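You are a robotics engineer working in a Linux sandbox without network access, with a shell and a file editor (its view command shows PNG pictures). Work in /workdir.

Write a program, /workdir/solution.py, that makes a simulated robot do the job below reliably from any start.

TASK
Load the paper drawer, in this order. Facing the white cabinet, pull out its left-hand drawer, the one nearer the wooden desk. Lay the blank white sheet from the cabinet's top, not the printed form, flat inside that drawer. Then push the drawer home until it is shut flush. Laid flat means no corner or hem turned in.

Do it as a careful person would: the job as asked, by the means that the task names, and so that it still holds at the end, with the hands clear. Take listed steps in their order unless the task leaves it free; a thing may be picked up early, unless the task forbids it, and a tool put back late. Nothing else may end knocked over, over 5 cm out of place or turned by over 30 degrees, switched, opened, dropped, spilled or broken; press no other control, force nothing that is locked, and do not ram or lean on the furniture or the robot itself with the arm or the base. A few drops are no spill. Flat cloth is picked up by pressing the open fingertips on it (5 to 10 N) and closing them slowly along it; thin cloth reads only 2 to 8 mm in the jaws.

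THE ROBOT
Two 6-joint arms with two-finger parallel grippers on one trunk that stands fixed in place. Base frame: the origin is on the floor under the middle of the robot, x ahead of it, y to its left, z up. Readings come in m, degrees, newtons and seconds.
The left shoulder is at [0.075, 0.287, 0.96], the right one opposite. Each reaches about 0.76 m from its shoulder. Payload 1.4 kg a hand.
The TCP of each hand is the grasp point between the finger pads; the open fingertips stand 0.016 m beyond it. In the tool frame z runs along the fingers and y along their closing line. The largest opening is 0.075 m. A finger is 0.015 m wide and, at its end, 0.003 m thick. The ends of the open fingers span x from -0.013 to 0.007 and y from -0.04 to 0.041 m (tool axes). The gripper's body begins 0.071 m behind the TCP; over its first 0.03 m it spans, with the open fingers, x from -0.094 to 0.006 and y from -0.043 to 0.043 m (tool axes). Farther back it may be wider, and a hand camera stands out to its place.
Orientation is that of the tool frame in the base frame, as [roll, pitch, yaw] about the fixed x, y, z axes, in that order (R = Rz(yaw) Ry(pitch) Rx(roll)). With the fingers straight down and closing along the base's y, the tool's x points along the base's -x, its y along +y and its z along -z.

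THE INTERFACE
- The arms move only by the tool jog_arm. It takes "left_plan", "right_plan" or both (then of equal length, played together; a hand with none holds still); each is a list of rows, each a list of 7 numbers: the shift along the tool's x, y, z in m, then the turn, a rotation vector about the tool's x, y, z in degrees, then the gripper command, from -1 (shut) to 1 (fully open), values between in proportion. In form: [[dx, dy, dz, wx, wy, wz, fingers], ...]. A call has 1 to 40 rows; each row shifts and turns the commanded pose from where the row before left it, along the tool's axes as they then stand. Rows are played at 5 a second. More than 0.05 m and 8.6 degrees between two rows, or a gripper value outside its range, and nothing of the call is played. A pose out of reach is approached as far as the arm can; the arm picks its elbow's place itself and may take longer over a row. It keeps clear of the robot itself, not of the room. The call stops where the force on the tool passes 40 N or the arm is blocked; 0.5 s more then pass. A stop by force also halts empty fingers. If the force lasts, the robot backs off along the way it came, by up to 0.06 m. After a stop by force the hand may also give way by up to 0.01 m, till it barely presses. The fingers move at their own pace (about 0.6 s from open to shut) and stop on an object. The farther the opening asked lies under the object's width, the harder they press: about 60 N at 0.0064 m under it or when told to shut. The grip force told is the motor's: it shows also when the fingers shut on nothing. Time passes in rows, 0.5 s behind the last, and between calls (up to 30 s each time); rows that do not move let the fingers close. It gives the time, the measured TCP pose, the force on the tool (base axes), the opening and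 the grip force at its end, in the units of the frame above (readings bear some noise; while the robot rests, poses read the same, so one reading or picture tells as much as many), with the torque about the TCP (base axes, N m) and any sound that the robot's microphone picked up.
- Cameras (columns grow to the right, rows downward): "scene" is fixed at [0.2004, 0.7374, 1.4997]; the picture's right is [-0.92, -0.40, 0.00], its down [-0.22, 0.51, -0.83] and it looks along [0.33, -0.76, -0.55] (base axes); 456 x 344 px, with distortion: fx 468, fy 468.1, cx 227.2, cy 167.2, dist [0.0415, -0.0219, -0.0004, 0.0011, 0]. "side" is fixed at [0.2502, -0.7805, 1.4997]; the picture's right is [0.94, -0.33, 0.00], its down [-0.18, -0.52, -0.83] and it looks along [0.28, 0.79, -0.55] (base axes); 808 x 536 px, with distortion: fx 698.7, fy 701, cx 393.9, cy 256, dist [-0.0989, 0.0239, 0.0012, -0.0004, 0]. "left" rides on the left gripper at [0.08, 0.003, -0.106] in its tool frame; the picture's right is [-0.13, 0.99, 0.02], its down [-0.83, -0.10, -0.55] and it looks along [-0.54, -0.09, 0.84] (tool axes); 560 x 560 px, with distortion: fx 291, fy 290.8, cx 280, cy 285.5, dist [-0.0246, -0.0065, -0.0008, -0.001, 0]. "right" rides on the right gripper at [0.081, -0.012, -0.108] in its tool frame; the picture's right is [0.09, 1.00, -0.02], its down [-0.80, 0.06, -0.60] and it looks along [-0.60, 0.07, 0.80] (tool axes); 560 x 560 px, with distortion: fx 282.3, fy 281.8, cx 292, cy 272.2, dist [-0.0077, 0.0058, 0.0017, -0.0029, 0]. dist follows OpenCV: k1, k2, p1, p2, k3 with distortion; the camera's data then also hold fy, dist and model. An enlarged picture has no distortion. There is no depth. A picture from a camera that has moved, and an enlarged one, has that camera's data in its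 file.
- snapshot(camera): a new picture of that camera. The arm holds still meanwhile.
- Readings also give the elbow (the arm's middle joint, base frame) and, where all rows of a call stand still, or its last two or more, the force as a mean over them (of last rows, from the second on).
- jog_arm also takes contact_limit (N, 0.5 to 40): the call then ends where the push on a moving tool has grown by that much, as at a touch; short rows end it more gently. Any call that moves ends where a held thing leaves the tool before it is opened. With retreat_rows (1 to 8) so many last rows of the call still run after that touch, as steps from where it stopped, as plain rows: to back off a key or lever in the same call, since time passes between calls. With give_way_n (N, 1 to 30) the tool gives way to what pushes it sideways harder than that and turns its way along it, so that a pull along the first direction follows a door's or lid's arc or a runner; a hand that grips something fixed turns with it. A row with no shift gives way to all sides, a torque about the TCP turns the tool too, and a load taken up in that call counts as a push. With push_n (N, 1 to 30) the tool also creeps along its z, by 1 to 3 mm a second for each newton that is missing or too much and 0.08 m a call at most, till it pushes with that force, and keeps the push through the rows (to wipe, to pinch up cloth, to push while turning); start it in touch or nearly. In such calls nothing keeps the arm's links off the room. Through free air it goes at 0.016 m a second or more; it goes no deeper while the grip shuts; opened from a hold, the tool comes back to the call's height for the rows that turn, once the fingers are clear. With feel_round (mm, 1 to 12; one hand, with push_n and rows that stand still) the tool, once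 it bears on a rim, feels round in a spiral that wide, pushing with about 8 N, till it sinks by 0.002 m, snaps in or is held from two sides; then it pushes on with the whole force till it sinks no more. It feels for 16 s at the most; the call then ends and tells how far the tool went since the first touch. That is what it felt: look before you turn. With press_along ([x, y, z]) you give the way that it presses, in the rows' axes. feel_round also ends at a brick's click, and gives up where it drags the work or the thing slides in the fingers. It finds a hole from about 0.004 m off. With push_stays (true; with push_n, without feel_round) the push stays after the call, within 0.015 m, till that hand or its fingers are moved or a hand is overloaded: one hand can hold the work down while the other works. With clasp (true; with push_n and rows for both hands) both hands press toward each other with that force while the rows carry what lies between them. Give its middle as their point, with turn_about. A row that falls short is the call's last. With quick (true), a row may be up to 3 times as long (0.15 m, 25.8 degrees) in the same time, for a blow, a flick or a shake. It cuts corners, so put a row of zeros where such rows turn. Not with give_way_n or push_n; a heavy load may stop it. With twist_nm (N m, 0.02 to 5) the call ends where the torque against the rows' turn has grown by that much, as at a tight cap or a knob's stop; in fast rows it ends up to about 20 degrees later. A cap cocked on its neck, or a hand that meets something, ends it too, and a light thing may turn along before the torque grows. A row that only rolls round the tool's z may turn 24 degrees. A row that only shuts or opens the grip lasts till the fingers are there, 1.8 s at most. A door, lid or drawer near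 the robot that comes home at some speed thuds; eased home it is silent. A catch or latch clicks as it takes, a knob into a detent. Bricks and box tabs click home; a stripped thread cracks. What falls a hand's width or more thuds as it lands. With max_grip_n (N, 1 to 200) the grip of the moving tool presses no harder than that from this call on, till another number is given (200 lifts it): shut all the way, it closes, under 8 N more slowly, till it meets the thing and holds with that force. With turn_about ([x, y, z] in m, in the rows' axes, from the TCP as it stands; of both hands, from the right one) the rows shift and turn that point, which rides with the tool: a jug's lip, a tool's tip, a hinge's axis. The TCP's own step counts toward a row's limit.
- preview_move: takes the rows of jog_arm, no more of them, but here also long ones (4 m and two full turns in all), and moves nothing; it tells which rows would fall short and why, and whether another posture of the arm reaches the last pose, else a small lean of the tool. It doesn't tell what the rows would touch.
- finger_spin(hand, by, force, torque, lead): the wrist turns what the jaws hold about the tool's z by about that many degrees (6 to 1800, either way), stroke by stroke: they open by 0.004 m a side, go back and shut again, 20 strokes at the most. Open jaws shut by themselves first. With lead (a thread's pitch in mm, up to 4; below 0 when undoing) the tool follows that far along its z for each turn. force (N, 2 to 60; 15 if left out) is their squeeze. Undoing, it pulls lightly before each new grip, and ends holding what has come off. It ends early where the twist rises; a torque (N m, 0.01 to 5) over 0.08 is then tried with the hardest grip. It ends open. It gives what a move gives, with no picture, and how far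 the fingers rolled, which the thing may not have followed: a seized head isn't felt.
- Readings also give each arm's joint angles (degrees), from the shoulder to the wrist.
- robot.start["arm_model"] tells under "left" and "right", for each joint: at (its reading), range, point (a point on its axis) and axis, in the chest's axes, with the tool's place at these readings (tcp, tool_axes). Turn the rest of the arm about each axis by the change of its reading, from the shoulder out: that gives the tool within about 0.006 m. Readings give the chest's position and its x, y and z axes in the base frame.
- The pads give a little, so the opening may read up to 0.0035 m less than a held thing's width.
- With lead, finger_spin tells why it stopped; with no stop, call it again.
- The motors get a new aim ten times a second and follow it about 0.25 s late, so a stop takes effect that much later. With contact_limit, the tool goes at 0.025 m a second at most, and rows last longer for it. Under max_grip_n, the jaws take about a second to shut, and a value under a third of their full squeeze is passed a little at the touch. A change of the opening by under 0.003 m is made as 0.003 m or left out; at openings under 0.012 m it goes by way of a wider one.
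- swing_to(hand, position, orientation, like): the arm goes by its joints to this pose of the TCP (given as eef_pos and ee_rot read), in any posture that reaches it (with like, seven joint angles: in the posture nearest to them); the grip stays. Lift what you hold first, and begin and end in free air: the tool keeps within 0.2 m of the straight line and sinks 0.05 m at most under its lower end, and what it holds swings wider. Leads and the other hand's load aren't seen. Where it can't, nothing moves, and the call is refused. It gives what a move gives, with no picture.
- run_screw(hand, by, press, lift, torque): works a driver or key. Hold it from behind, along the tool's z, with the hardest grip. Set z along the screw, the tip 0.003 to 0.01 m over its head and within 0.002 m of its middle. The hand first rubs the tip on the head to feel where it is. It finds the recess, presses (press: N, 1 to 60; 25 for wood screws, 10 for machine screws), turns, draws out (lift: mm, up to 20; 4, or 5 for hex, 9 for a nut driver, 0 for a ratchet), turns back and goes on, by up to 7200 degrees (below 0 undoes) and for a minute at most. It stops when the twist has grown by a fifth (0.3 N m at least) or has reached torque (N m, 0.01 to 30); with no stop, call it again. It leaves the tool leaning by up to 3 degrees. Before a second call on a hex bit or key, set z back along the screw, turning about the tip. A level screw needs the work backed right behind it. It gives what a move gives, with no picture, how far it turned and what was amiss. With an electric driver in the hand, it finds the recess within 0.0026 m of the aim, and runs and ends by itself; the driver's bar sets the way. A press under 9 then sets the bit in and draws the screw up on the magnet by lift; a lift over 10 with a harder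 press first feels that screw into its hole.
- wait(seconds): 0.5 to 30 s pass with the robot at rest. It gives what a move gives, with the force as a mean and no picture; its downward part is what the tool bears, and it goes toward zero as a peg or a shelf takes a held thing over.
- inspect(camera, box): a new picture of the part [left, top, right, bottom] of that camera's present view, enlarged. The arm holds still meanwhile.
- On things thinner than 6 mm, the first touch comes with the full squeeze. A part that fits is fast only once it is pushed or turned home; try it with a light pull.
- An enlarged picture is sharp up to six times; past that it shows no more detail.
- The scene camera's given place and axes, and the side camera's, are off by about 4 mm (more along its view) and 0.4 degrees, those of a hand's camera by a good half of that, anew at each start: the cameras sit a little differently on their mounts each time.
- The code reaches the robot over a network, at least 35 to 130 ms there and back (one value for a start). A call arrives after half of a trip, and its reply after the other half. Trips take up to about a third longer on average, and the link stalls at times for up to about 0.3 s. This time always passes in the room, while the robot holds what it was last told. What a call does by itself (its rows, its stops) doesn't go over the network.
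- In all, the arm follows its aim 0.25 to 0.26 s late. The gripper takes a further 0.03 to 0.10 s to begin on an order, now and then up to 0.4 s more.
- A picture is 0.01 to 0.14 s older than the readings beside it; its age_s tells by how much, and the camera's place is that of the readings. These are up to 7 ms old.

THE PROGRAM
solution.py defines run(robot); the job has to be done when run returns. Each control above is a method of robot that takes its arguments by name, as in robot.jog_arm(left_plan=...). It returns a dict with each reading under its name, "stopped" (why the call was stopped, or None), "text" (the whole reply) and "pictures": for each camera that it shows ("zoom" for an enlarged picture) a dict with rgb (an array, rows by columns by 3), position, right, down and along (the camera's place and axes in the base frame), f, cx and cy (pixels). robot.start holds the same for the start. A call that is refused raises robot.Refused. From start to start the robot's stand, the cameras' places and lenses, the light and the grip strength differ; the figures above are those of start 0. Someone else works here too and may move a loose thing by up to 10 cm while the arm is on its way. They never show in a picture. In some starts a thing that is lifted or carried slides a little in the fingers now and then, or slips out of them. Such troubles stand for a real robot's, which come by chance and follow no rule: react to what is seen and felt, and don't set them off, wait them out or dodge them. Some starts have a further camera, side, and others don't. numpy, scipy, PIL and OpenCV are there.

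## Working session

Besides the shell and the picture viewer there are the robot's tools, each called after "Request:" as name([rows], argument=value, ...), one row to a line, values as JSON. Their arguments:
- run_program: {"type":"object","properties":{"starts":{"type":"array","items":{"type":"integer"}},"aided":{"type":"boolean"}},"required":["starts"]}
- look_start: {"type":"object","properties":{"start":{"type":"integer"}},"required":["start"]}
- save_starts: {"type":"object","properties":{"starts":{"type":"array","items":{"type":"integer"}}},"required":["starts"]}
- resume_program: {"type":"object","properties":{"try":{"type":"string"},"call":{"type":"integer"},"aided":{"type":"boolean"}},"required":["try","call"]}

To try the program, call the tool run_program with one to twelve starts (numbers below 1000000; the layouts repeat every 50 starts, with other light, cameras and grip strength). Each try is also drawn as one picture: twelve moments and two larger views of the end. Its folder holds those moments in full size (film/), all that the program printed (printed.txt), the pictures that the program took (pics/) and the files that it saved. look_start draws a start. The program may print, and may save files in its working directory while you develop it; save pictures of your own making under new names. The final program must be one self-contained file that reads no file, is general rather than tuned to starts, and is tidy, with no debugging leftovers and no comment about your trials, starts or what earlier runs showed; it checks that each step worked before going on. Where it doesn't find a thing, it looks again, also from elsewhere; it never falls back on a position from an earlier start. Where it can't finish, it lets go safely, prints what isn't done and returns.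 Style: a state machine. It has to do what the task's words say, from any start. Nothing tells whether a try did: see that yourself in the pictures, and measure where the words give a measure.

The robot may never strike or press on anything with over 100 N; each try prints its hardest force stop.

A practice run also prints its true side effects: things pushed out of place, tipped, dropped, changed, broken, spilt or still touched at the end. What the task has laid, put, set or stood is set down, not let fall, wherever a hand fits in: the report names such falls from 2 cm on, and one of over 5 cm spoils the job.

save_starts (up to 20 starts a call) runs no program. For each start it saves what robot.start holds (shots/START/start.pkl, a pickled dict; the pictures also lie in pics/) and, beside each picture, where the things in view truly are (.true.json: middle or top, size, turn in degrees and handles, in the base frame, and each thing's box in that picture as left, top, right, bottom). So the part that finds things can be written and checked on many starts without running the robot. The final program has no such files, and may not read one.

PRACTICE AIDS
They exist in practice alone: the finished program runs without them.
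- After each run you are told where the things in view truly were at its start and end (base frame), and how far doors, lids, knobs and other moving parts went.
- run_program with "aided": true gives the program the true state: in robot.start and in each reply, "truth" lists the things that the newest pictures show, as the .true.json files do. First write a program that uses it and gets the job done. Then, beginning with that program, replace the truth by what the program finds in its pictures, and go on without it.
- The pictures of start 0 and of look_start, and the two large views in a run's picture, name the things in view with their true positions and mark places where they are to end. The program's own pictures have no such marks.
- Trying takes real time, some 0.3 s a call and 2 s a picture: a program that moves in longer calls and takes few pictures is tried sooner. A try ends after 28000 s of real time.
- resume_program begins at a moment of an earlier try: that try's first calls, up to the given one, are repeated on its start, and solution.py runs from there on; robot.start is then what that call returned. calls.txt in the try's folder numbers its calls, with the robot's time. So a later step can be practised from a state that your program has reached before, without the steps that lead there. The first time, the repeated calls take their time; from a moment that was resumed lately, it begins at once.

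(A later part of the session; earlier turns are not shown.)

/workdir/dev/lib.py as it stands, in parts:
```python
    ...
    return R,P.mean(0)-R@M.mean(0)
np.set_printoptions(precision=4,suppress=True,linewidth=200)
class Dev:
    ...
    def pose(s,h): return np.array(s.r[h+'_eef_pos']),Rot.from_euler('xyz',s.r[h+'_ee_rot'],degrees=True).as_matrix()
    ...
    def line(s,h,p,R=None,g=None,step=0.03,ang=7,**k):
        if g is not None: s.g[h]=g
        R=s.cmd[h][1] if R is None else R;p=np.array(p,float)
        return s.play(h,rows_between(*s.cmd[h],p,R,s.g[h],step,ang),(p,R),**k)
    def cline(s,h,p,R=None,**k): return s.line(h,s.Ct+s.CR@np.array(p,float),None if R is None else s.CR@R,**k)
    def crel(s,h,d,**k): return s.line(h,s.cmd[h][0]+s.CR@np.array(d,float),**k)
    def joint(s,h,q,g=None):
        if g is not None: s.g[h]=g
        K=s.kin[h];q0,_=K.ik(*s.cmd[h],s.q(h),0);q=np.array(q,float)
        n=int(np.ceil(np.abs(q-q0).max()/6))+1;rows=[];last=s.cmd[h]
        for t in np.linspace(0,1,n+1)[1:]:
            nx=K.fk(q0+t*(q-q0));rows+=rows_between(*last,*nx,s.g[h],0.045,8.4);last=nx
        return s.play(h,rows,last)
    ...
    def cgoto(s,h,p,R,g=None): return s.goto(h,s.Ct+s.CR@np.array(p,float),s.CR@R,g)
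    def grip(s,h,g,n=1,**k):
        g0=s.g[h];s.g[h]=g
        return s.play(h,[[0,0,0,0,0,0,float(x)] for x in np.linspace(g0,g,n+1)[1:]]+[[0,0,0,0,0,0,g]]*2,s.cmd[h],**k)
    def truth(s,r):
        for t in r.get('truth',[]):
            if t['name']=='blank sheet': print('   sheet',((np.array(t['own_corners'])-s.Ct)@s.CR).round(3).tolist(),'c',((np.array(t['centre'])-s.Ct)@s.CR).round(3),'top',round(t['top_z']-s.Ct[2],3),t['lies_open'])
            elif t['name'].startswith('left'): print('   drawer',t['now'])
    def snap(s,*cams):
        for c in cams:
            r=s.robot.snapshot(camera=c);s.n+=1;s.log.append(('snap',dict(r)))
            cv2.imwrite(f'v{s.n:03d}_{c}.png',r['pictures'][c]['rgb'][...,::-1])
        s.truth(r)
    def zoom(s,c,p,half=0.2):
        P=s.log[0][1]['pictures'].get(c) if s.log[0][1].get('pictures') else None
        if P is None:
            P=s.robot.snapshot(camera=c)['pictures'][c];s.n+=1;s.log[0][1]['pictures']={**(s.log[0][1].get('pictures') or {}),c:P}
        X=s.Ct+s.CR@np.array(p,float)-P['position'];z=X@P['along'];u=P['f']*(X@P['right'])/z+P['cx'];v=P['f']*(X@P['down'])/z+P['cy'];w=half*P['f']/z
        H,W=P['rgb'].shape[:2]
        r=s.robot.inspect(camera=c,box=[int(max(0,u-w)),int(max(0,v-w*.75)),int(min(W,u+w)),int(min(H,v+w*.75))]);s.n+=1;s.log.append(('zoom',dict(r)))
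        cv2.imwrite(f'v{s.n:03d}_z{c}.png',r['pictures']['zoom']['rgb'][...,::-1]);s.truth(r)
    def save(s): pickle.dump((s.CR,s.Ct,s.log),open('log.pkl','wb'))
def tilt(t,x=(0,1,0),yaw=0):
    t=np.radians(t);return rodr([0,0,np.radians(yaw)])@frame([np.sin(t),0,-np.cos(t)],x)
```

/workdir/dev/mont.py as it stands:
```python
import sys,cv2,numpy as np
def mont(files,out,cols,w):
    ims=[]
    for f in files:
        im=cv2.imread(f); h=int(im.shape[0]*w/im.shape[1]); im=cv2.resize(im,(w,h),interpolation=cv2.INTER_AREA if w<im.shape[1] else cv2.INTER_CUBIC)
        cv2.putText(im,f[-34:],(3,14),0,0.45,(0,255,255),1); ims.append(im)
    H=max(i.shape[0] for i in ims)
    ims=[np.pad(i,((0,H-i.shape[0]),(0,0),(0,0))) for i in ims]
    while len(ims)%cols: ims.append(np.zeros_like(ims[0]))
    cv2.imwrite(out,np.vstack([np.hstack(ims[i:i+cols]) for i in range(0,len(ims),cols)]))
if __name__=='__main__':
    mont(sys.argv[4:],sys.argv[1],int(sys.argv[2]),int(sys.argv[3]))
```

Request:
run_program(starts=[0], aided=true)

```text
start 0: the program ran to its end; ended at 32 s after 22 calls; force stops 0; side effects: none; picture: runs/004_start0/film.png
truly, at the start (base frame, m): left cabinet drawer middle [0.75, 0.007, 0.724], slid to 0.0 (shut 0.0, open 0.33); blank sheet middle [0.716, 0.008, 0.858], its own corners [[0.638, -0.156, 0.861], [0.845, -0.121, 0.857], [0.795, 0.172, 0.857], [0.588, 0.136, 0.861]], 100% lying open
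truly, at the end (base frame, m): left cabinet drawer middle [0.75, 0.007, 0.724], slid to 0.0 (shut 0.0, open 0.33); blank sheet middle [0.716, 0.008, 0.858], its own corners [[0.638, -0.156, 0.861], [0.845, -0.121, 0.857], [0.795, 0.172, 0.857], [0.588, 0.136, 0.861]], 100% lying open; left cabinet door middle [0.592, -0.01, 0.361], turned to 0.0 degrees (shut 0.0, open 100.0)
truly, parts that move: left cabinet drawer slides from 0 (shut) to 330 (open) mm: 0 at the start, 0 to 0 on the way, 0 at the end; left cabinet door turns from 0 (shut) to 100 (open) degrees: 0 at the start, 0 to 0 on the way, 0 at the end
0.281, -0.138, 0.112], [0.263, 0.159, 0.112], [0.053, 0.145, 0.116]] c [0.167 0.004 0.113] top 0.116 1.0
7 right cab [-0.0338 -0.098   0.4139] err [-1.3 -2.5  2.3] [-0.2  0.1 -0.5] q [  20.   25.   44.   71.   70. -100.] F [-0.3 -0.7  0.1] w 0.075  
   drawer 0.0
   sheet [[0.072, -0.151, 0.116], [0.281, -0.138, 0.112], [0.263, 0.159, 0.112], [0.053, 0.145, 0.116]] c [0.167 0.004 0.113] top 0.116 1.0
9 right cab [-0.2463 -0.3352  0.3481] err [4.6 0.5 1.6] [-0.2 -0.6  0.8] q [-15. -10.  90.  70.  90.  -0.] F [0.6 0.5 1.8] w 0.075  
10 left cab [-0.1062  0.1549  0.399 ] err [-1.6  1.9  0. ] [0.1 0.2 0.2] q [25. 20. 46. 80. 90.  0.] F [-7.7  3.3 -8.3] w 0.075  
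   drawer 0.0
   sheet [[0.072, -0.151, 0.116], [0.281, -0.138, 0.112], [0.263, 0.159, 0.112], [0.053, 0.145, 0.116]] c [0.167 0.004 0.113] top 0.116 1.0
12 left cab [0.0084 0.1967 0.4373] err [-3.2 -0.1  2.9] [-0.5  0.1 -0.2] q [  25.   25.   45.   71.  110. -100.] F [-2.8  2.1 -3.4] w 0.075  
   drawer 0.0
   sheet [[0.072, -0.151, 0.116], [0.281, -0.138, 0.112], [0.263, 0.159, 0.112], [0.053, 0.145, 0.116]] c [0.167 0.004 0.113] top 0.116 1.0
14 left cab [-0.0996 -0.0009  0.1567] err [ 0.4 -0.9  6.7] [-0.8  0.1 -0.1] q [ 51.  45.  68.  46. 118. -38.] F [-2.5  6.1  0.8] w 0.075  
   drawer 0.0
   sheet [[0.072, -0.151, 0.116], [0.281, -0.138, 0.112], [0.263, 0.159, 0.112], [0.053, 0.145, 0.116]] c [0.167 0.004 0.113] top 0.116 1.0
16 left cab [-0.0525  0.002   0.0746] err [-2.5  2.   4.6] [ 0.  -0.2  0.1] q [ 47.  57.  66.  35. 118. -42.] F [-2.8  3.   1. ] w 0.045  
   drawer 0.0
   sheet [[0.072, -0.151, 0.116], [0.281, -0.138, 0.112], [0.263, 0.159, 0.112], [0.053, 0.145, 0.116]] c [0.167 0.004 0.113] top 0.116 1.0
   drawer 0.0
   sheet [[0.072, -0.151, 0.116], [0.281, -0.138, 0.112], [0.263, 0.159, 0.112], [0.053, 0.145, 0.116]] c [0.167 0.004 0.113] top 0.116 1.0
19 left cab [-0.0272  0.0009  0.0397] err [-2.2  0.9  4.7] [ 0.  -0.2  0.2] q [ 45.  64.  59.  32. 117. -45.] F [-2.3  2.1  2.1] w 0.045  
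   drawer 0.0
   sheet [[0.072, -0.151, 0.116], [0.281, -0.138, 0.112], [0.263, 0.159, 0.112], [0.053, 0.145, 0.116]] c [0.167 0.004 0.113] top 0.116 1.0
   drawer 0.0
   drawer 0.0
   sheet [[0.072, -0.151, 0.116], [0.281, -0.138, 0.112], [0.263, 0.159, 0.112], [0.053, 0.145, 0.116]] c [0.167 0.004 0.113] top 0.116 1.0
   drawer 0.0
   drawer 0.0
   sheet [[0.072, -0.151, 0.116], [0.281, -0.138, 0.112], [0.263, 0.159, 0.112], [0.053, 0.145, 0.116]] c [0.167 0.004 0.113] top 0.116 1.0
   drawer 0.0
```

```bash
cd /workdir; python3 dev/mont.py dev/m1.png 4 480 runs/004_start0/v*.png
```

```text
(no output)
```

View /workdir/dev/m1.png

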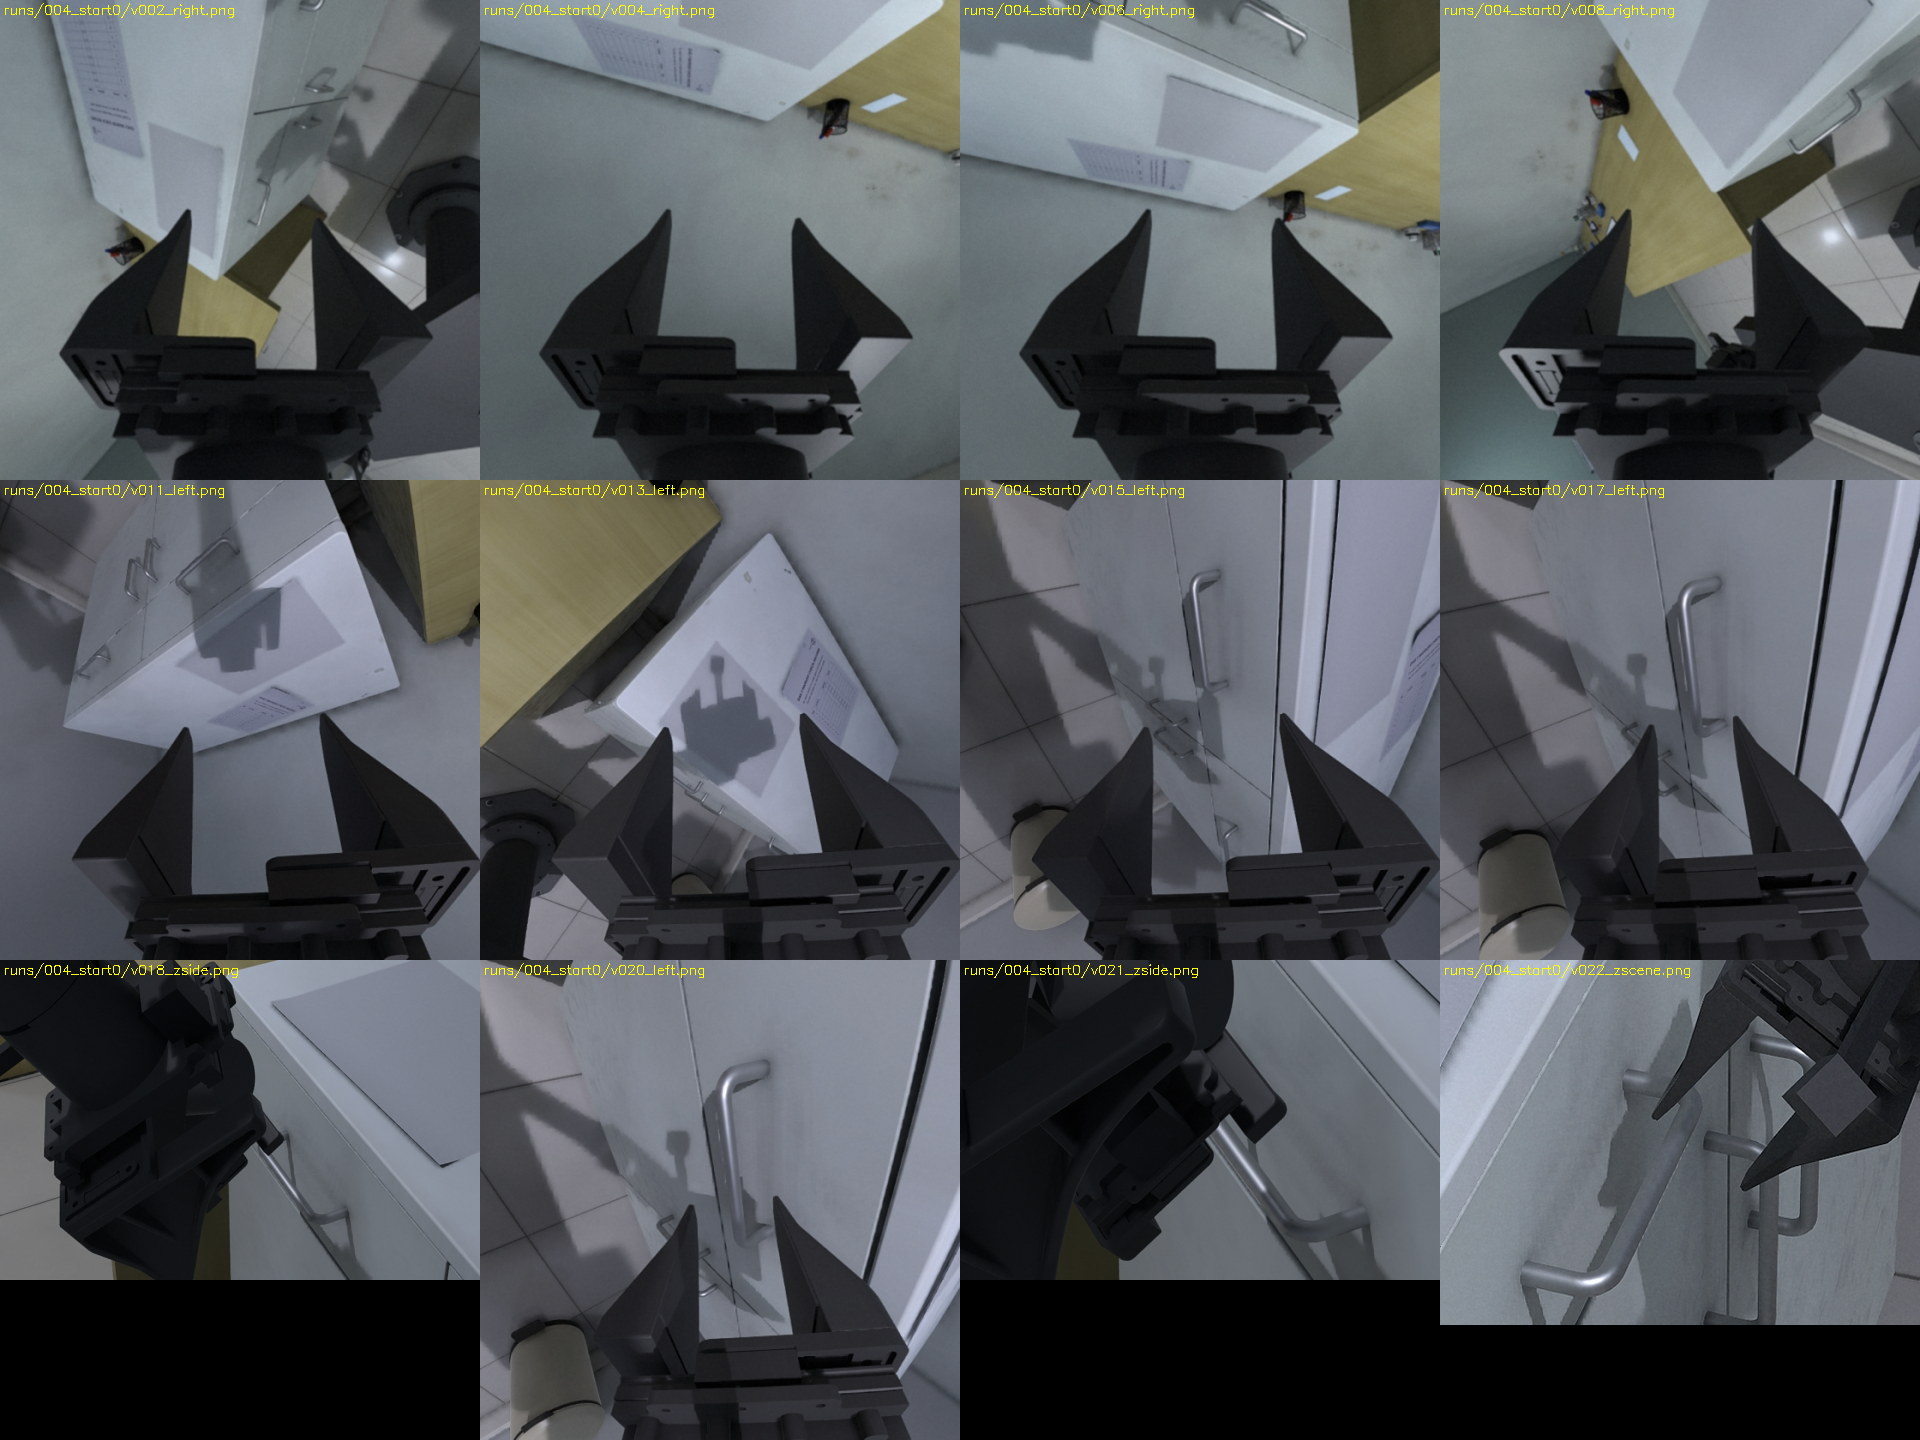

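```bash
cd /workdir; cat > dev/e.py <<'E'
def run(robot):
    d=Dev(robot)
    try:
        d.joint('right',[-40,-10,90,70,90,0])
        d.cgoto('left',[-0.07,0,0.1],tilt(35),g=0)
        d.cline('left',[0.003,0,-0.006],step=0.015);d.snap('left');d.zoom('scene',[-0.0,0,0.03],0.15)
        d.grip('left',-1);d.snap('left')
        for u in (0.05,0.1,0.15,0.2,0.25,0.28,0.31):
            r=d.cline('left',[-u,0,-0.004],tilt(35-20*u/0.31),step=0.012)
        d.snap('left');d.zoom('scene',[-0.15,0,0.0],0.3);d.zoom('side',[-0.15,0,0.0],0.3)
        d.grip('left',0)
        d.crel('left',[-0.005,0,0.06],step=0.015)
        d.crel('left',[0.0,0,0.1],step=0.015)
        d.cgoto('left',[-0.1,0.05,0.25],tilt(20));d.snap('left')
        d.joint('left',[-20,-10,90,70,90,0]);d.snap('side','scene')
        d.cgoto('right',[-0.1,-0.05,0.25],tilt(20,(0,-1,0)));d.snap('right')
        d.cgoto('right',[-0.1,-0.0,0.2],tilt(10,(-1,0,0)));d.snap('right')
        d.cgoto('right',[-0.2,-0.0,0.2],tilt(-20,(-1,0,0)));d.snap('right')
        d.joint('right',[-40,-10,90,70,90,0])
    finally: d.save()
E
cat dev/lib.py dev/e.py > solution.py
```

```text
(no output)
```

Request:
run_program(starts=[0], aided=true)

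```text
start 0: the program crashed; ended at 21 s after 15 calls; force stops 0; side effects: cabinet drawer left is still touched; picture: runs/005_start0/film.png
truly, at the start (base frame, m): left cabinet drawer middle [0.75, 0.007, 0.724], slid to 0.0 (shut 0.0, open 0.33); blank sheet middle [0.716, 0.008, 0.858], its own corners [[0.638, -0.156, 0.861], [0.845, -0.121, 0.857], [0.795, 0.172, 0.857], [0.588, 0.136, 0.861]], 100% lying open
truly, at the end (base frame, m): left cabinet drawer middle [0.481, -0.021, 0.724], slid to 0.2707 (shut 0.0, open 0.33); blank sheet middle [0.716, 0.008, 0.858], its own corners [[0.638, -0.156, 0.861], [0.845, -0.121, 0.857], [0.795, 0.172, 0.857], [0.588, 0.136, 0.861]], 100% lying open; left cabinet drawer compartment top [0.54, -0.015, 0.686], turned -84.0 degrees
truly, parts that move: left cabinet drawer slides from 0 (shut) to 330 (open) mm: 0 at the start, 0 to 270.7 on the way, 270.7 at the end; left cabinet door turns from 0 (shut) to 100 (open) degrees: 0 at the start, 0 to 0 on the way, 0 at the end
0.3] q [ 43.  75.  48.  33. 116. -47.] F [-7.8  7.8  2.6] w 0.038  
   drawer 0.0
   sheet [[0.072, -0.151, 0.116], [0.281, -0.138, 0.112], [0.263, 0.159, 0.112], [0.053, 0.145, 0.116]] c [0.167 0.004 0.113] top 0.116 1.0
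   drawer 0.0
   drawer 0.0
   sheet [[0.072, -0.151, 0.116], [0.281, -0.138, 0.112], [0.263, 0.159, 0.112], [0.053, 0.145, 0.116]] c [0.167 0.004 0.113] top 0.116 1.0
   drawer 0.0
6 left cab [ 0.0026 -0.0017  0.0019] err [-0.4 -1.7  7.9] [-0.3 -0.7  0.3] q [ 43.  75.  48.  32. 116. -47.] F [-0.8  0.4  1.7] w 0.0097  
   drawer 0.0
   sheet [[0.072, -0.151, 0.116], [0.281, -0.138, 0.112], [0.263, 0.159, 0.112], [0.053, 0.145, 0.116]] c [0.167 0.004 0.113] top 0.116 1.0
   drawer 0.0
8 left cab [-0.0214 -0.0044  0.0025] err [28.6 -4.4  6.5] [-2.2 -4.9 -0.6] q [ 44.  68.  62.  23. 116. -46.] F [12.9 -9.1 -0.7] w 0.0097  
9 left cab [-0.073  -0.004   0.0022] err [27.  -4.   6.2] [-1.6 -4.8 -0.1] q [ 48.  62.  71.  24. 116. -40.] F [ 9.5 -4.6 -0.2] w 0.0097  
10 left cab [-0.1207 -0.0033  0.0023] err [29.3 -3.3  6.3] [-1.3 -5.6  0.1] q [ 53.  58.  79.  25. 115. -35.] F [ 8.6 -3.5 -0.9] w 0.0097  
11 left cab [-0.1675 -0.0026  0.0034] err [32.5 -2.6  7.4] [-0.6 -6.2  0.4] q [ 57.  55.  84.  27. 115. -30.] F [ 8.2 -1.9 -0.5] w 0.0097  
12 left cab [-0.2166 -0.0022  0.0039] err [33.4 -2.2  7.9] [-0.4 -6.7  0.3] q [ 62.  52.  89.  29. 114. -24.] F [ 7.6 -2.5  0.7] w 0.0097  
13 left cab [-0.2449 -0.0017  0.005 ] err [35.1 -1.7  9. ] [-0.2 -7.3  0.5] q [ 65.  50.  91.  30. 113. -20.] F [ 6.4 -3.3  0.1] w 0.0097  
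14 left cab [-0.2736 -0.001   0.0053] err [36.4 -1.   9.3] [-0.2 -7.6  0.4] q [ 68.  49.  93.  31. 112. -17.] F [ 6.9 -1.6  0.5] w 0.0097  
   drawer 0.2707
   sheet [[0.072, -0.151, 0.116], [0.281, -0.138, 0.112], [0.263, 0.159, 0.112], [0.053, 0.145, 0.116]] c [0.167 0.004 0.113] top 0.116 1.0
Traceback (most recent call last):
  File "solution.py", line 120, in run
    d.snap('left');d.zoom('scene',[-0.15,0,0.0],0.3);d.zoom('side',[-0.15,0,0.0],0.3)
    ~~~~~~^^^^^^^^
  File "solution.py", line 99, in snap
    s.truth(r)
    ~~~~~~~^^^
  File "solution.py", line 94, in truth
    elif t['name'].startswith('left'): print('   drawer',t['now'])
                                                         ~^^^^^^^
KeyError: 'now'
```

```bash
cd /workdir; R=$(ls -d runs/* | tail -1); grep -v "^   " $R/printed.txt; python3 dev/mont.py dev/m1.png 4 480 $R/v*.png
```

```text
1 right cab [-0.3195 -0.4393  0.3448] err [ 0.2 -0.1 -1.7] [ 0.6  0.5 -0.1] q [-40.  -9.  90.  70.  90.   0.] F [ 3.  -0.4  3.2] w 0.075  
2 left cab [-0.0711  0.002   0.1037] err [-1.1  2.   3.7] [-0.3  0.5  0.3] q [ 48.  52.  67.  39. 117. -40.] F [ 0.7 -0.3  0.9] w 0.038  
3 left cab [ 0.0007 -0.0002  0.0006] err [-2.3 -0.2  6.6] [ 0.1 -0.1  0.3] q [ 43.  75.  48.  33. 116. -47.] F [-7.8  7.8  2.6] w 0.038  
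6 left cab [ 0.0026 -0.0017  0.0019] err [-0.4 -1.7  7.9] [-0.3 -0.7  0.3] q [ 43.  75.  48.  32. 116. -47.] F [-0.8  0.4  1.7] w 0.0097  
8 left cab [-0.0214 -0.0044  0.0025] err [28.6 -4.4  6.5] [-2.2 -4.9 -0.6] q [ 44.  68.  62.  23. 116. -46.] F [12.9 -9.1 -0.7] w 0.0097  
9 left cab [-0.073  -0.004   0.0022] err [27.  -4.   6.2] [-1.6 -4.8 -0.1] q [ 48.  62.  71.  24. 116. -40.] F [ 9.5 -4.6 -0.2] w 0.0097  
10 left cab [-0.1207 -0.0033  0.0023] err [29.3 -3.3  6.3] [-1.3 -5.6  0.1] q [ 53.  58.  79.  25. 115. -35.] F [ 8.6 -3.5 -0.9] w 0.0097  
11 left cab [-0.1675 -0.0026  0.0034] err [32.5 -2.6  7.4] [-0.6 -6.2  0.4] q [ 57.  55.  84.  27. 115. -30.] F [ 8.2 -1.9 -0.5] w 0.0097  
12 left cab [-0.2166 -0.0022  0.0039] err [33.4 -2.2  7.9] [-0.4 -6.7  0.3] q [ 62.  52.  89.  29. 114. -24.] F [ 7.6 -2.5  0.7] w 0.0097  
13 left cab [-0.2449 -0.0017  0.005 ] err [35.1 -1.7  9. ] [-0.2 -7.3  0.5] q [ 65.  50.  91.  30. 113. -20.] F [ 6.4 -3.3  0.1] w 0.0097  
14 left cab [-0.2736 -0.001   0.0053] err [36.4 -1.   9.3] [-0.2 -7.6  0.4] q [ 68.  49.  93.  31. 112. -17.] F [ 6.9 -1.6  0.5] w 0.0097  
Traceback (most recent call last):
  File "solution.py", line 120, in run
  File "solution.py", line 99, in snap
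  File "solution.py", line 94, in truth
KeyError: 'now'
```

View /workdir/dev/m1.png

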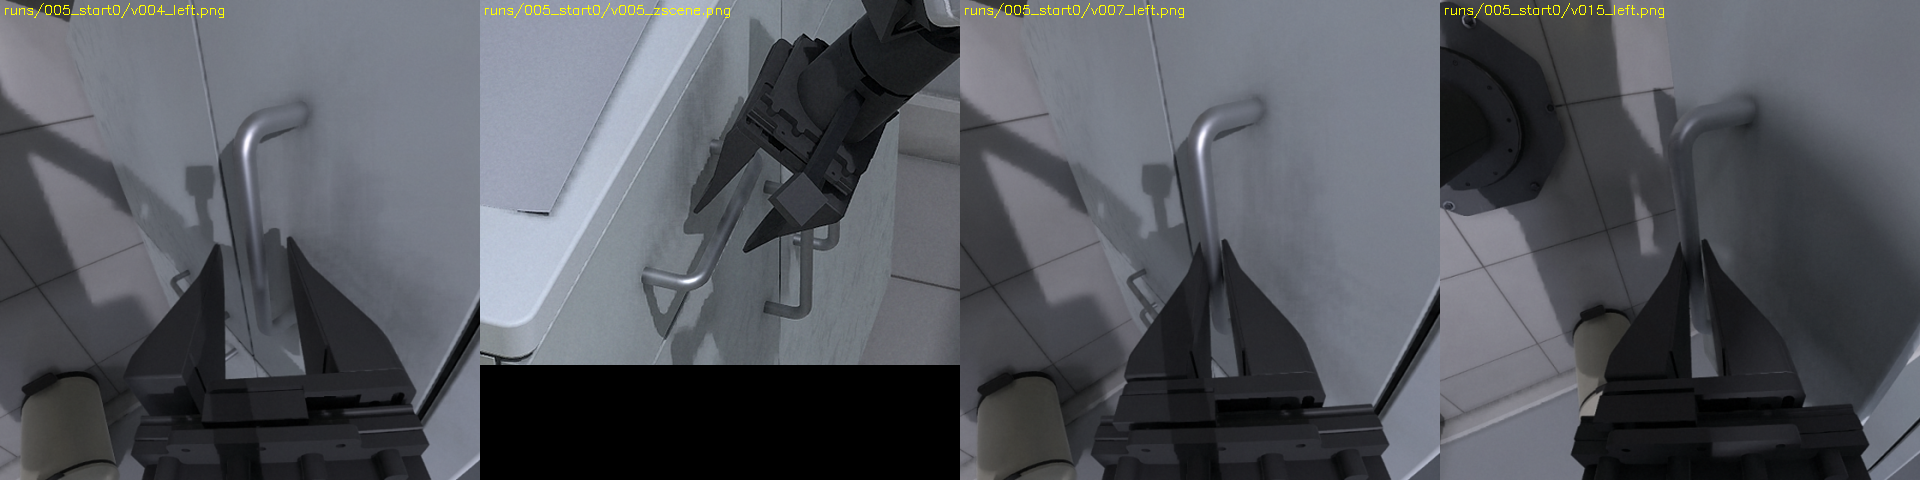

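```bash
cd /workdir; python3 - <<'E'
s=open('dev/lib.py').read()
s=s.replace("""            elif t['name'].startswith('left'): print('   drawer',t['now'])""","""            elif t['name']=='left cabinet drawer': print('   drawer',t['now'])
            elif 'compartment' in t['name'] and not hasattr(s,'seen'): s.seen=1;print(t)""")
s=s.replace("for t in r.get('truth',[]):","for t in {t['name']:t for t in r.get('truth',[])}.values():")
s=s.replace("np.set_printoptions","""import builtins
def print(*a):
    with open('out.txt','a') as f: builtins.print(*a,file=f)
np.set_printoptions""")
open('dev/lib.py','w').write(s)
s=open('dev/e.py').read()
s=s.replace("d.snap('left');d.zoom('scene',[-0.0,0,0.03],0.15)","").replace("d.grip('left',-1);d.snap('left')","d.grip('left',-1)")
s=s.replace("for u in (0.05,0.1,0.15,0.2,0.25,0.28,0.31):","for u in (0.1,0.2,0.31,0.34):")
s=s.replace("        d.grip('left',0)\n","        d.line('left',*d.pose('left'),step=0.01)\n        d.grip('left',0)\n")
open('dev/e.py','w').write(s)
E
cat dev/lib.py dev/e.py > solution.py
cat > dev/show.sh <<'E'
#!/bin/bash
cd /workdir; R=$(ls -d runs/* | tail -1); echo $R; cat $R/out.txt; python3 dev/mont.py dev/m1.png ${1:-4} ${2:-480} $R/v*.png
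E
chmod +x dev/show.sh
```

```text
(no output)
```

Request:
run_program(starts=[0], aided=true)

```text
start 0: the program ran to its end; ended at 49 s after 27 calls; force stops 0; side effects: none; picture: runs/006_start0/film.png
truly, at the start (base frame, m): left cabinet drawer middle [0.75, 0.007, 0.724], slid to 0.0 (shut 0.0, open 0.33); blank sheet middle [0.716, 0.008, 0.858], its own corners [[0.638, -0.156, 0.861], [0.845, -0.121, 0.857], [0.795, 0.172, 0.857], [0.588, 0.136, 0.861]], 100% lying open
truly, at the end (base frame, m): left cabinet drawer middle [0.506, -0.019, 0.724], slid to 0.2456 (shut 0.0, open 0.33); blank sheet middle [0.716, 0.008, 0.858], its own corners [[0.638, -0.156, 0.861], [0.845, -0.121, 0.857], [0.795, 0.172, 0.857], [0.588, 0.136, 0.861]], 100% lying open; left cabinet drawer compartment top [0.565, -0.012, 0.686], turned -84.0 degrees
truly, parts that move: left cabinet drawer slides from 0 (shut) to 330 (open) mm: 0 at the start, 0 to 294.9 on the way, 245.6 at the end; left cabinet door turns from 0 (shut) to 100 (open) degrees: 0 at the start, 0 to 0 on the way, 0 at the end
```

```bash
/workdir/dev/show.sh
```

```text
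runs/006_start0
1 right cab [-0.3195 -0.4393  0.3448] err [ 0.2 -0.1 -1.7] [ 0.6  0.5 -0.1] q [-40.  -9.  90.  70.  90.   0.] F [ 3.  -0.4  3.2] w 0.075  
2 left cab [-0.0711  0.002   0.1037] err [-1.1  2.   3.7] [-0.3  0.5  0.3] q [ 48.  52.  67.  39. 117. -40.] F [ 0.7 -0.3  0.9] w 0.038  
3 left cab [ 0.0007 -0.0002  0.0006] err [-2.3 -0.2  6.6] [ 0.1 -0.1  0.3] q [ 43.  75.  48.  33. 116. -47.] F [-7.8  7.8  2.6] w 0.038  
4 left cab [ 0.0027 -0.0015  0.002 ] err [-0.3 -1.5  8. ] [-0.3 -0.7  0.3] q [ 43.  75.  48.  32. 116. -47.] F [-1.1  0.5  1.6] w 0.0097  
5 left cab [-0.073  -0.004   0.0025] err [27.  -4.   6.5] [-1.7 -4.9 -0.2] q [ 48.  62.  71.  24. 116. -40.] F [10.3 -9.8 -0.5] w 0.0097  
6 left cab [-0.1684 -0.0027  0.0034] err [31.6 -2.7  7.4] [-0.9 -5.9  0.1] q [ 57.  54.  85.  27. 114. -30.] F [ 8.8 -6.   0.5] w 0.0097  
7 left cab [-0.2746 -0.0007  0.005 ] err [35.4 -0.7  9. ] [-0.2 -7.8  0.3] q [ 68.  49.  93.  31. 112. -17.] F [5.8 2.2 0.4] w 0.0097  
8 left cab [-0.2972 -0.0013  0.0055] err [42.8 -1.3  9.5] [-0.2 -8.6  0.4] q [ 71.  48.  94.  32. 111. -14.] F [ 7.4 -3.5  1.3] w 0.0097  ["left hand out of reach, approached as far as the arm can: row 3 (row 3: the arm would meet the robot's body; short by 0.006 m and 0.0 degrees)"]
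   drawer 0.2946
   sheet [[0.072, -0.151, 0.116], [0.281, -0.138, 0.112], [0.263, 0.159, 0.112], [0.053, 0.145, 0.116]] c [0.167 0.004 0.113] top 0.116 1.0
{'name': 'left cabinet drawer compartment', 'top': [0.516, -0.017, 0.686], 'size': [0.362, 0.396], 'yaw': -84.0}
   drawer 0.2946
   sheet [[0.072, -0.151, 0.116], [0.281, -0.138, 0.112], [0.263, 0.159, 0.112], [0.053, 0.145, 0.116]] c [0.167 0.004 0.113] top 0.116 1.0
   drawer 0.2946
   sheet [[0.072, -0.151, 0.116], [0.281, -0.138, 0.112], [0.263, 0.159, 0.112], [0.053, 0.145, 0.116]] c [0.167 0.004 0.113] top 0.116 1.0
12 left cab [-0.2972 -0.0012  0.0055] err [0.  0.1 0. ] [0.1 0.  0. ] q [ 71.  48.  94.  32. 111. -14.] F [ 6.8 -3.3  0.8] w 0.0097  
13 left cab [-0.3101 -0.002   0.0021] err [-12.9  -0.7  -3.4] [-0.1  3.2 -0.2] q [ 71.  48.  94.  33. 108. -13.] F [ 5.  -1.7  0.5] w 0.0382  
14 left cab [-0.3101 -0.002   0.0021] err [ -7.9  -0.7 -63.4] [-0.1  3.2 -0.2] q [ 71.  48.  94.  33. 108. -13.] F [ 4.6 -3.1  0.7] w 0.0382  ["left hand out of reach, approached as far as the arm can: row 1 (row 1: the arm would meet the robot's body; short by 0.012 m and 0.0 degrees)"]
15 left cab [-0.3101 -0.002   0.0021] err [   0.    0. -100.] [0. 0. 0.] q [ 71.  48.  94.  33. 108. -13.] F [ 4.1 -3.   1. ] w 0.0382  ["left hand out of reach, approached as far as the arm can: row 1 (row 1: the arm would meet the robot's body; short by 0.013 m and 0.0 degrees)"]
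16 left cab [-0.103   0.0526  0.2153] err [ -2.9   2.6 -34.7] [ 0.7  6.1 -0.1] q [ 43.  49.  41.  81. 101. -42.] F [-5.2  6.6 -4.3] w 0.0378  
   drawer 0.2456
   sheet [[0.072, -0.151, 0.116], [0.281, -0.138, 0.112], [0.263, 0.159, 0.112], [0.053, 0.145, 0.116]] c [0.167 0.004 0.113] top 0.116 1.0
18 left cab [-0.1684  0.4359  0.3287] err [  7.5   2.7 -17.8] [ 0.7  5.5 -0.3] q [-19.  -5.  88.  72.  92.  -0.] F [4.2 0.4 4. ] w 0.0378  
   drawer 0.2456
   sheet [[0.072, -0.151, 0.116], [0.281, -0.138, 0.112], [0.263, 0.159, 0.112], [0.053, 0.145, 0.116]] c [0.167 0.004 0.113] top 0.116 1.0
21 right cab [-0.1025 -0.0508  0.2511] err [-2.5 -0.8  1.1] [ 0.2 -0.  -0.4] q [ 38.  30.  66.  67. 100. -59.] F [-5.4 -3.5 -2.4] w 0.075  
   drawer 0.2456
   sheet [[0.072, -0.151, 0.116], [0.281, -0.138, 0.112], [0.263, 0.159, 0.112], [0.053, 0.145, 0.116]] c [0.167 0.004 0.113] top 0.116 1.0
IK miss 0.014181792476526551 [34.3302 58.3413 24.2182 86.     94.7022 27.8413]
23 right cab [-0.0907  0.0056  0.204 ] err [-0.3  0.4  3.6] [-0.1 -0.6  0.5] q [34. 57. 26. 85. 95. 27.] F [-5.6 -3.  -1.3] w 0.075  
   drawer 0.2456
   sheet [[0.072, -0.151, 0.116], [0.281, -0.138, 0.112], [0.263, 0.159, 0.112], [0.053, 0.145, 0.116]] c [0.167 0.004 0.113] top 0.116 1.0
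IK miss 0.14752563780842265 [35.1858 68.1238 18.     86.     80.2883 27.9936]
25 right cab [-0.1062  0.0497  0.1489] err [-0.2 -2.7 -3.3] [-0.3  0.  -0.1] q [35. 65. 25. 82. 81. 28.] F [5.2 2.6 0.1] w 0.075  
   drawer 0.2456
   sheet [[0.072, -0.151, 0.116], [0.281, -0.138, 0.112], [0.263, 0.159, 0.112], [0.053, 0.145, 0.116]] c [0.167 0.004 0.113] top 0.116 1.0
27 right cab [-0.3183 -0.4372  0.3479] err [1.4 2.  1.4] [ 0.2 -0.1 -0.1] q [-40. -10.  90.  70.  90.   0.] F [ 2.4 -1.9  4.3] w 0.075  
```

View /workdir/dev/m1.png

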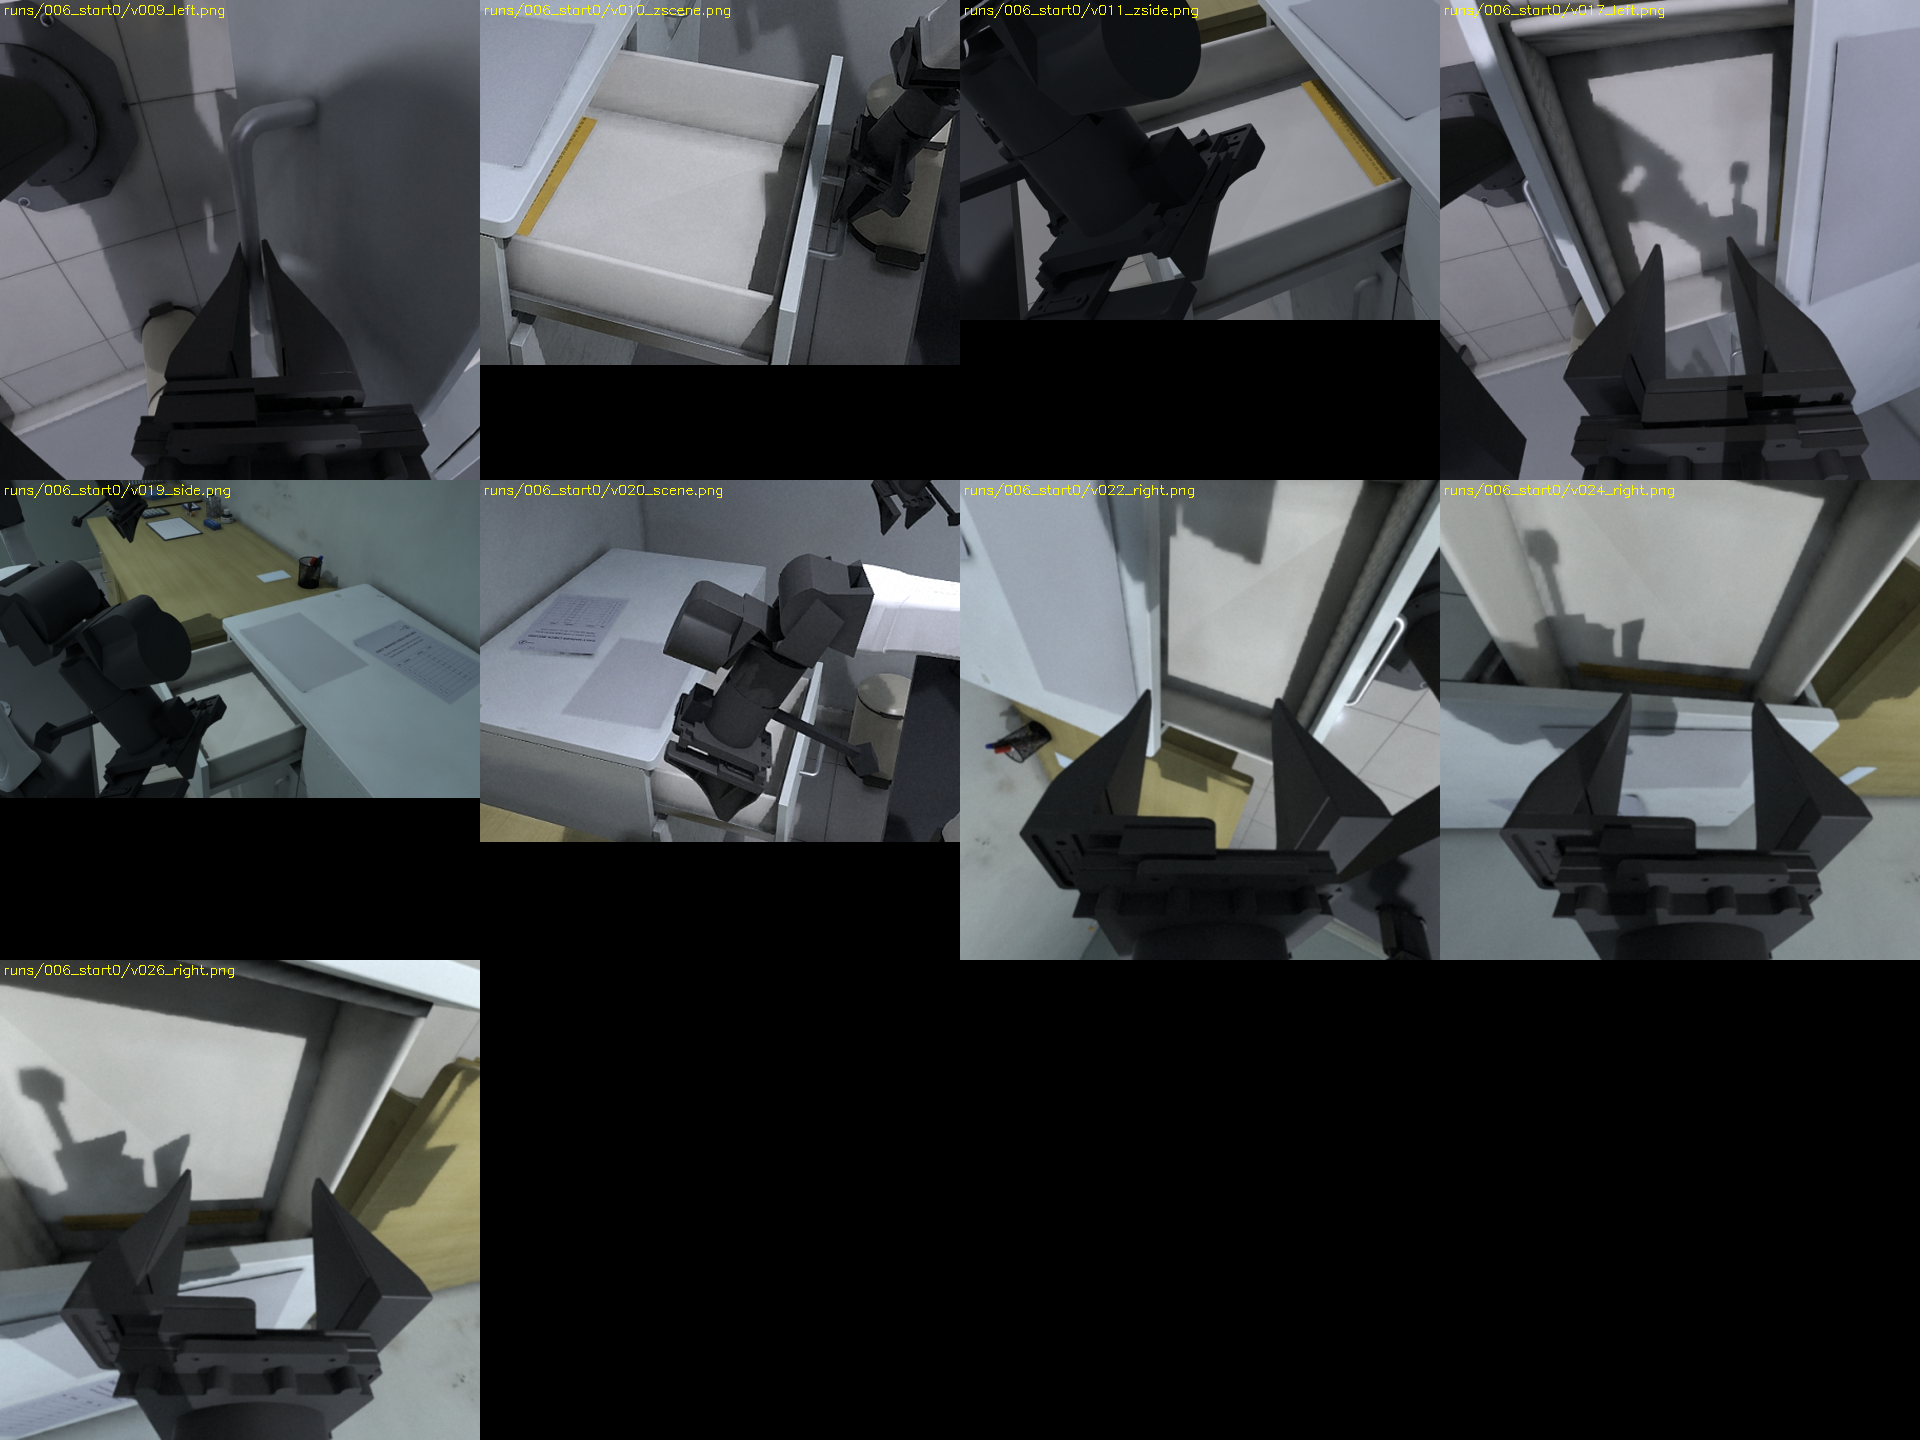

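```bash
cd /workdir; cat > dev/e.py <<'E'
def tipat(p,R): return np.array(p)-0.016*R[:,2]
def run(robot):
    d=Dev(robot)
    try:
        d.joint('right',[0,-40,130,60,90,0])
        d.cgoto('left',[-0.07,0,0.1],tilt(35),g=0)
        d.cline('left',[0.003,0,-0.006],step=0.015)
        d.grip('left',-1)
        d.cline('left',[-0.31,0,-0.004],tilt(12),step=0.012)
        d.cline('left',[-0.272,0,0.0],tilt(20),step=0.012)
        d.grip('left',-0.2)
        d.crel('left',[-0.01,0,0.06],step=0.015)
        d.crel('left',[0.0,0,0.1],step=0.015)
        R=tilt(55)
        d.cgoto('left',tipat([0.13,0,0.17],R),R,g=-1);d.snap('left')
        d.cline('left',tipat([0.13,0,0.12],R),step=0.01)
        for z in (0.11,0.105,0.1,0.095,0.09):
            d.cline('left',tipat([0.13,0,z],R),step=0.01)
        d.snap('left');d.zoom('scene',[0.1,0,0.1],0.25)
        d.cline('left',tipat([0.09,0,0.09],R),step=0.005);d.snap('left')
        d.cline('left',tipat([0.05,0,0.09],R),step=0.005);d.snap('left');d.zoom('side',[0.1,0,0.1],0.25)
        d.cline('left',tipat([0.05,0,0.16],R),step=0.01)
        R=tilt(80)
        d.cline('left',[-0.08,0,0.16],R,g=0.3);d.snap('left')
        d.cline('left',[-0.05,0,0.11],R,g=0.3);d.snap('left');d.zoom('scene',[0.0,0,0.1],0.25);d.zoom('side',[-0.1,0,0.1],0.3)
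    finally: d.save()
E
cat dev/lib.py dev/e.py > solution.py
```

```text
(no output)
```

Request:
run_program(starts=[0], aided=true)

```text
start 0: the program ran to its end; ended at 37 s after 31 calls; force stops 0; side effects: none; picture: runs/007_start0/film.png
truly, at the start (base frame, m): left cabinet drawer middle [0.75, 0.007, 0.724], slid to 0.0 (shut 0.0, open 0.33); blank sheet middle [0.716, 0.008, 0.858], its own corners [[0.638, -0.156, 0.861], [0.845, -0.121, 0.857], [0.795, 0.172, 0.857], [0.588, 0.136, 0.861]], 100% lying open
truly, at the end (base frame, m): left cabinet drawer middle [0.482, -0.021, 0.724], slid to 0.2702 (shut 0.0, open 0.33); blank sheet middle [0.716, 0.008, 0.858], its own corners [[0.638, -0.156, 0.861], [0.845, -0.121, 0.857], [0.795, 0.172, 0.857], [0.588, 0.136, 0.861]], 100% lying open; left cabinet drawer compartment top [0.541, -0.015, 0.686], turned -84.0 degrees; ruler middle [0.67, -0.001, 0.688], turned -86.0 degrees
truly, parts that move: left cabinet drawer slides from 0 (shut) to 330 (open) mm: 0 at the start, 0 to 270.2 on the way, 270.2 at the end; left cabinet door turns from 0 (shut) to 100 (open) degrees: 0 at the start, 0 to 0 on the way, 0 at the end
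```

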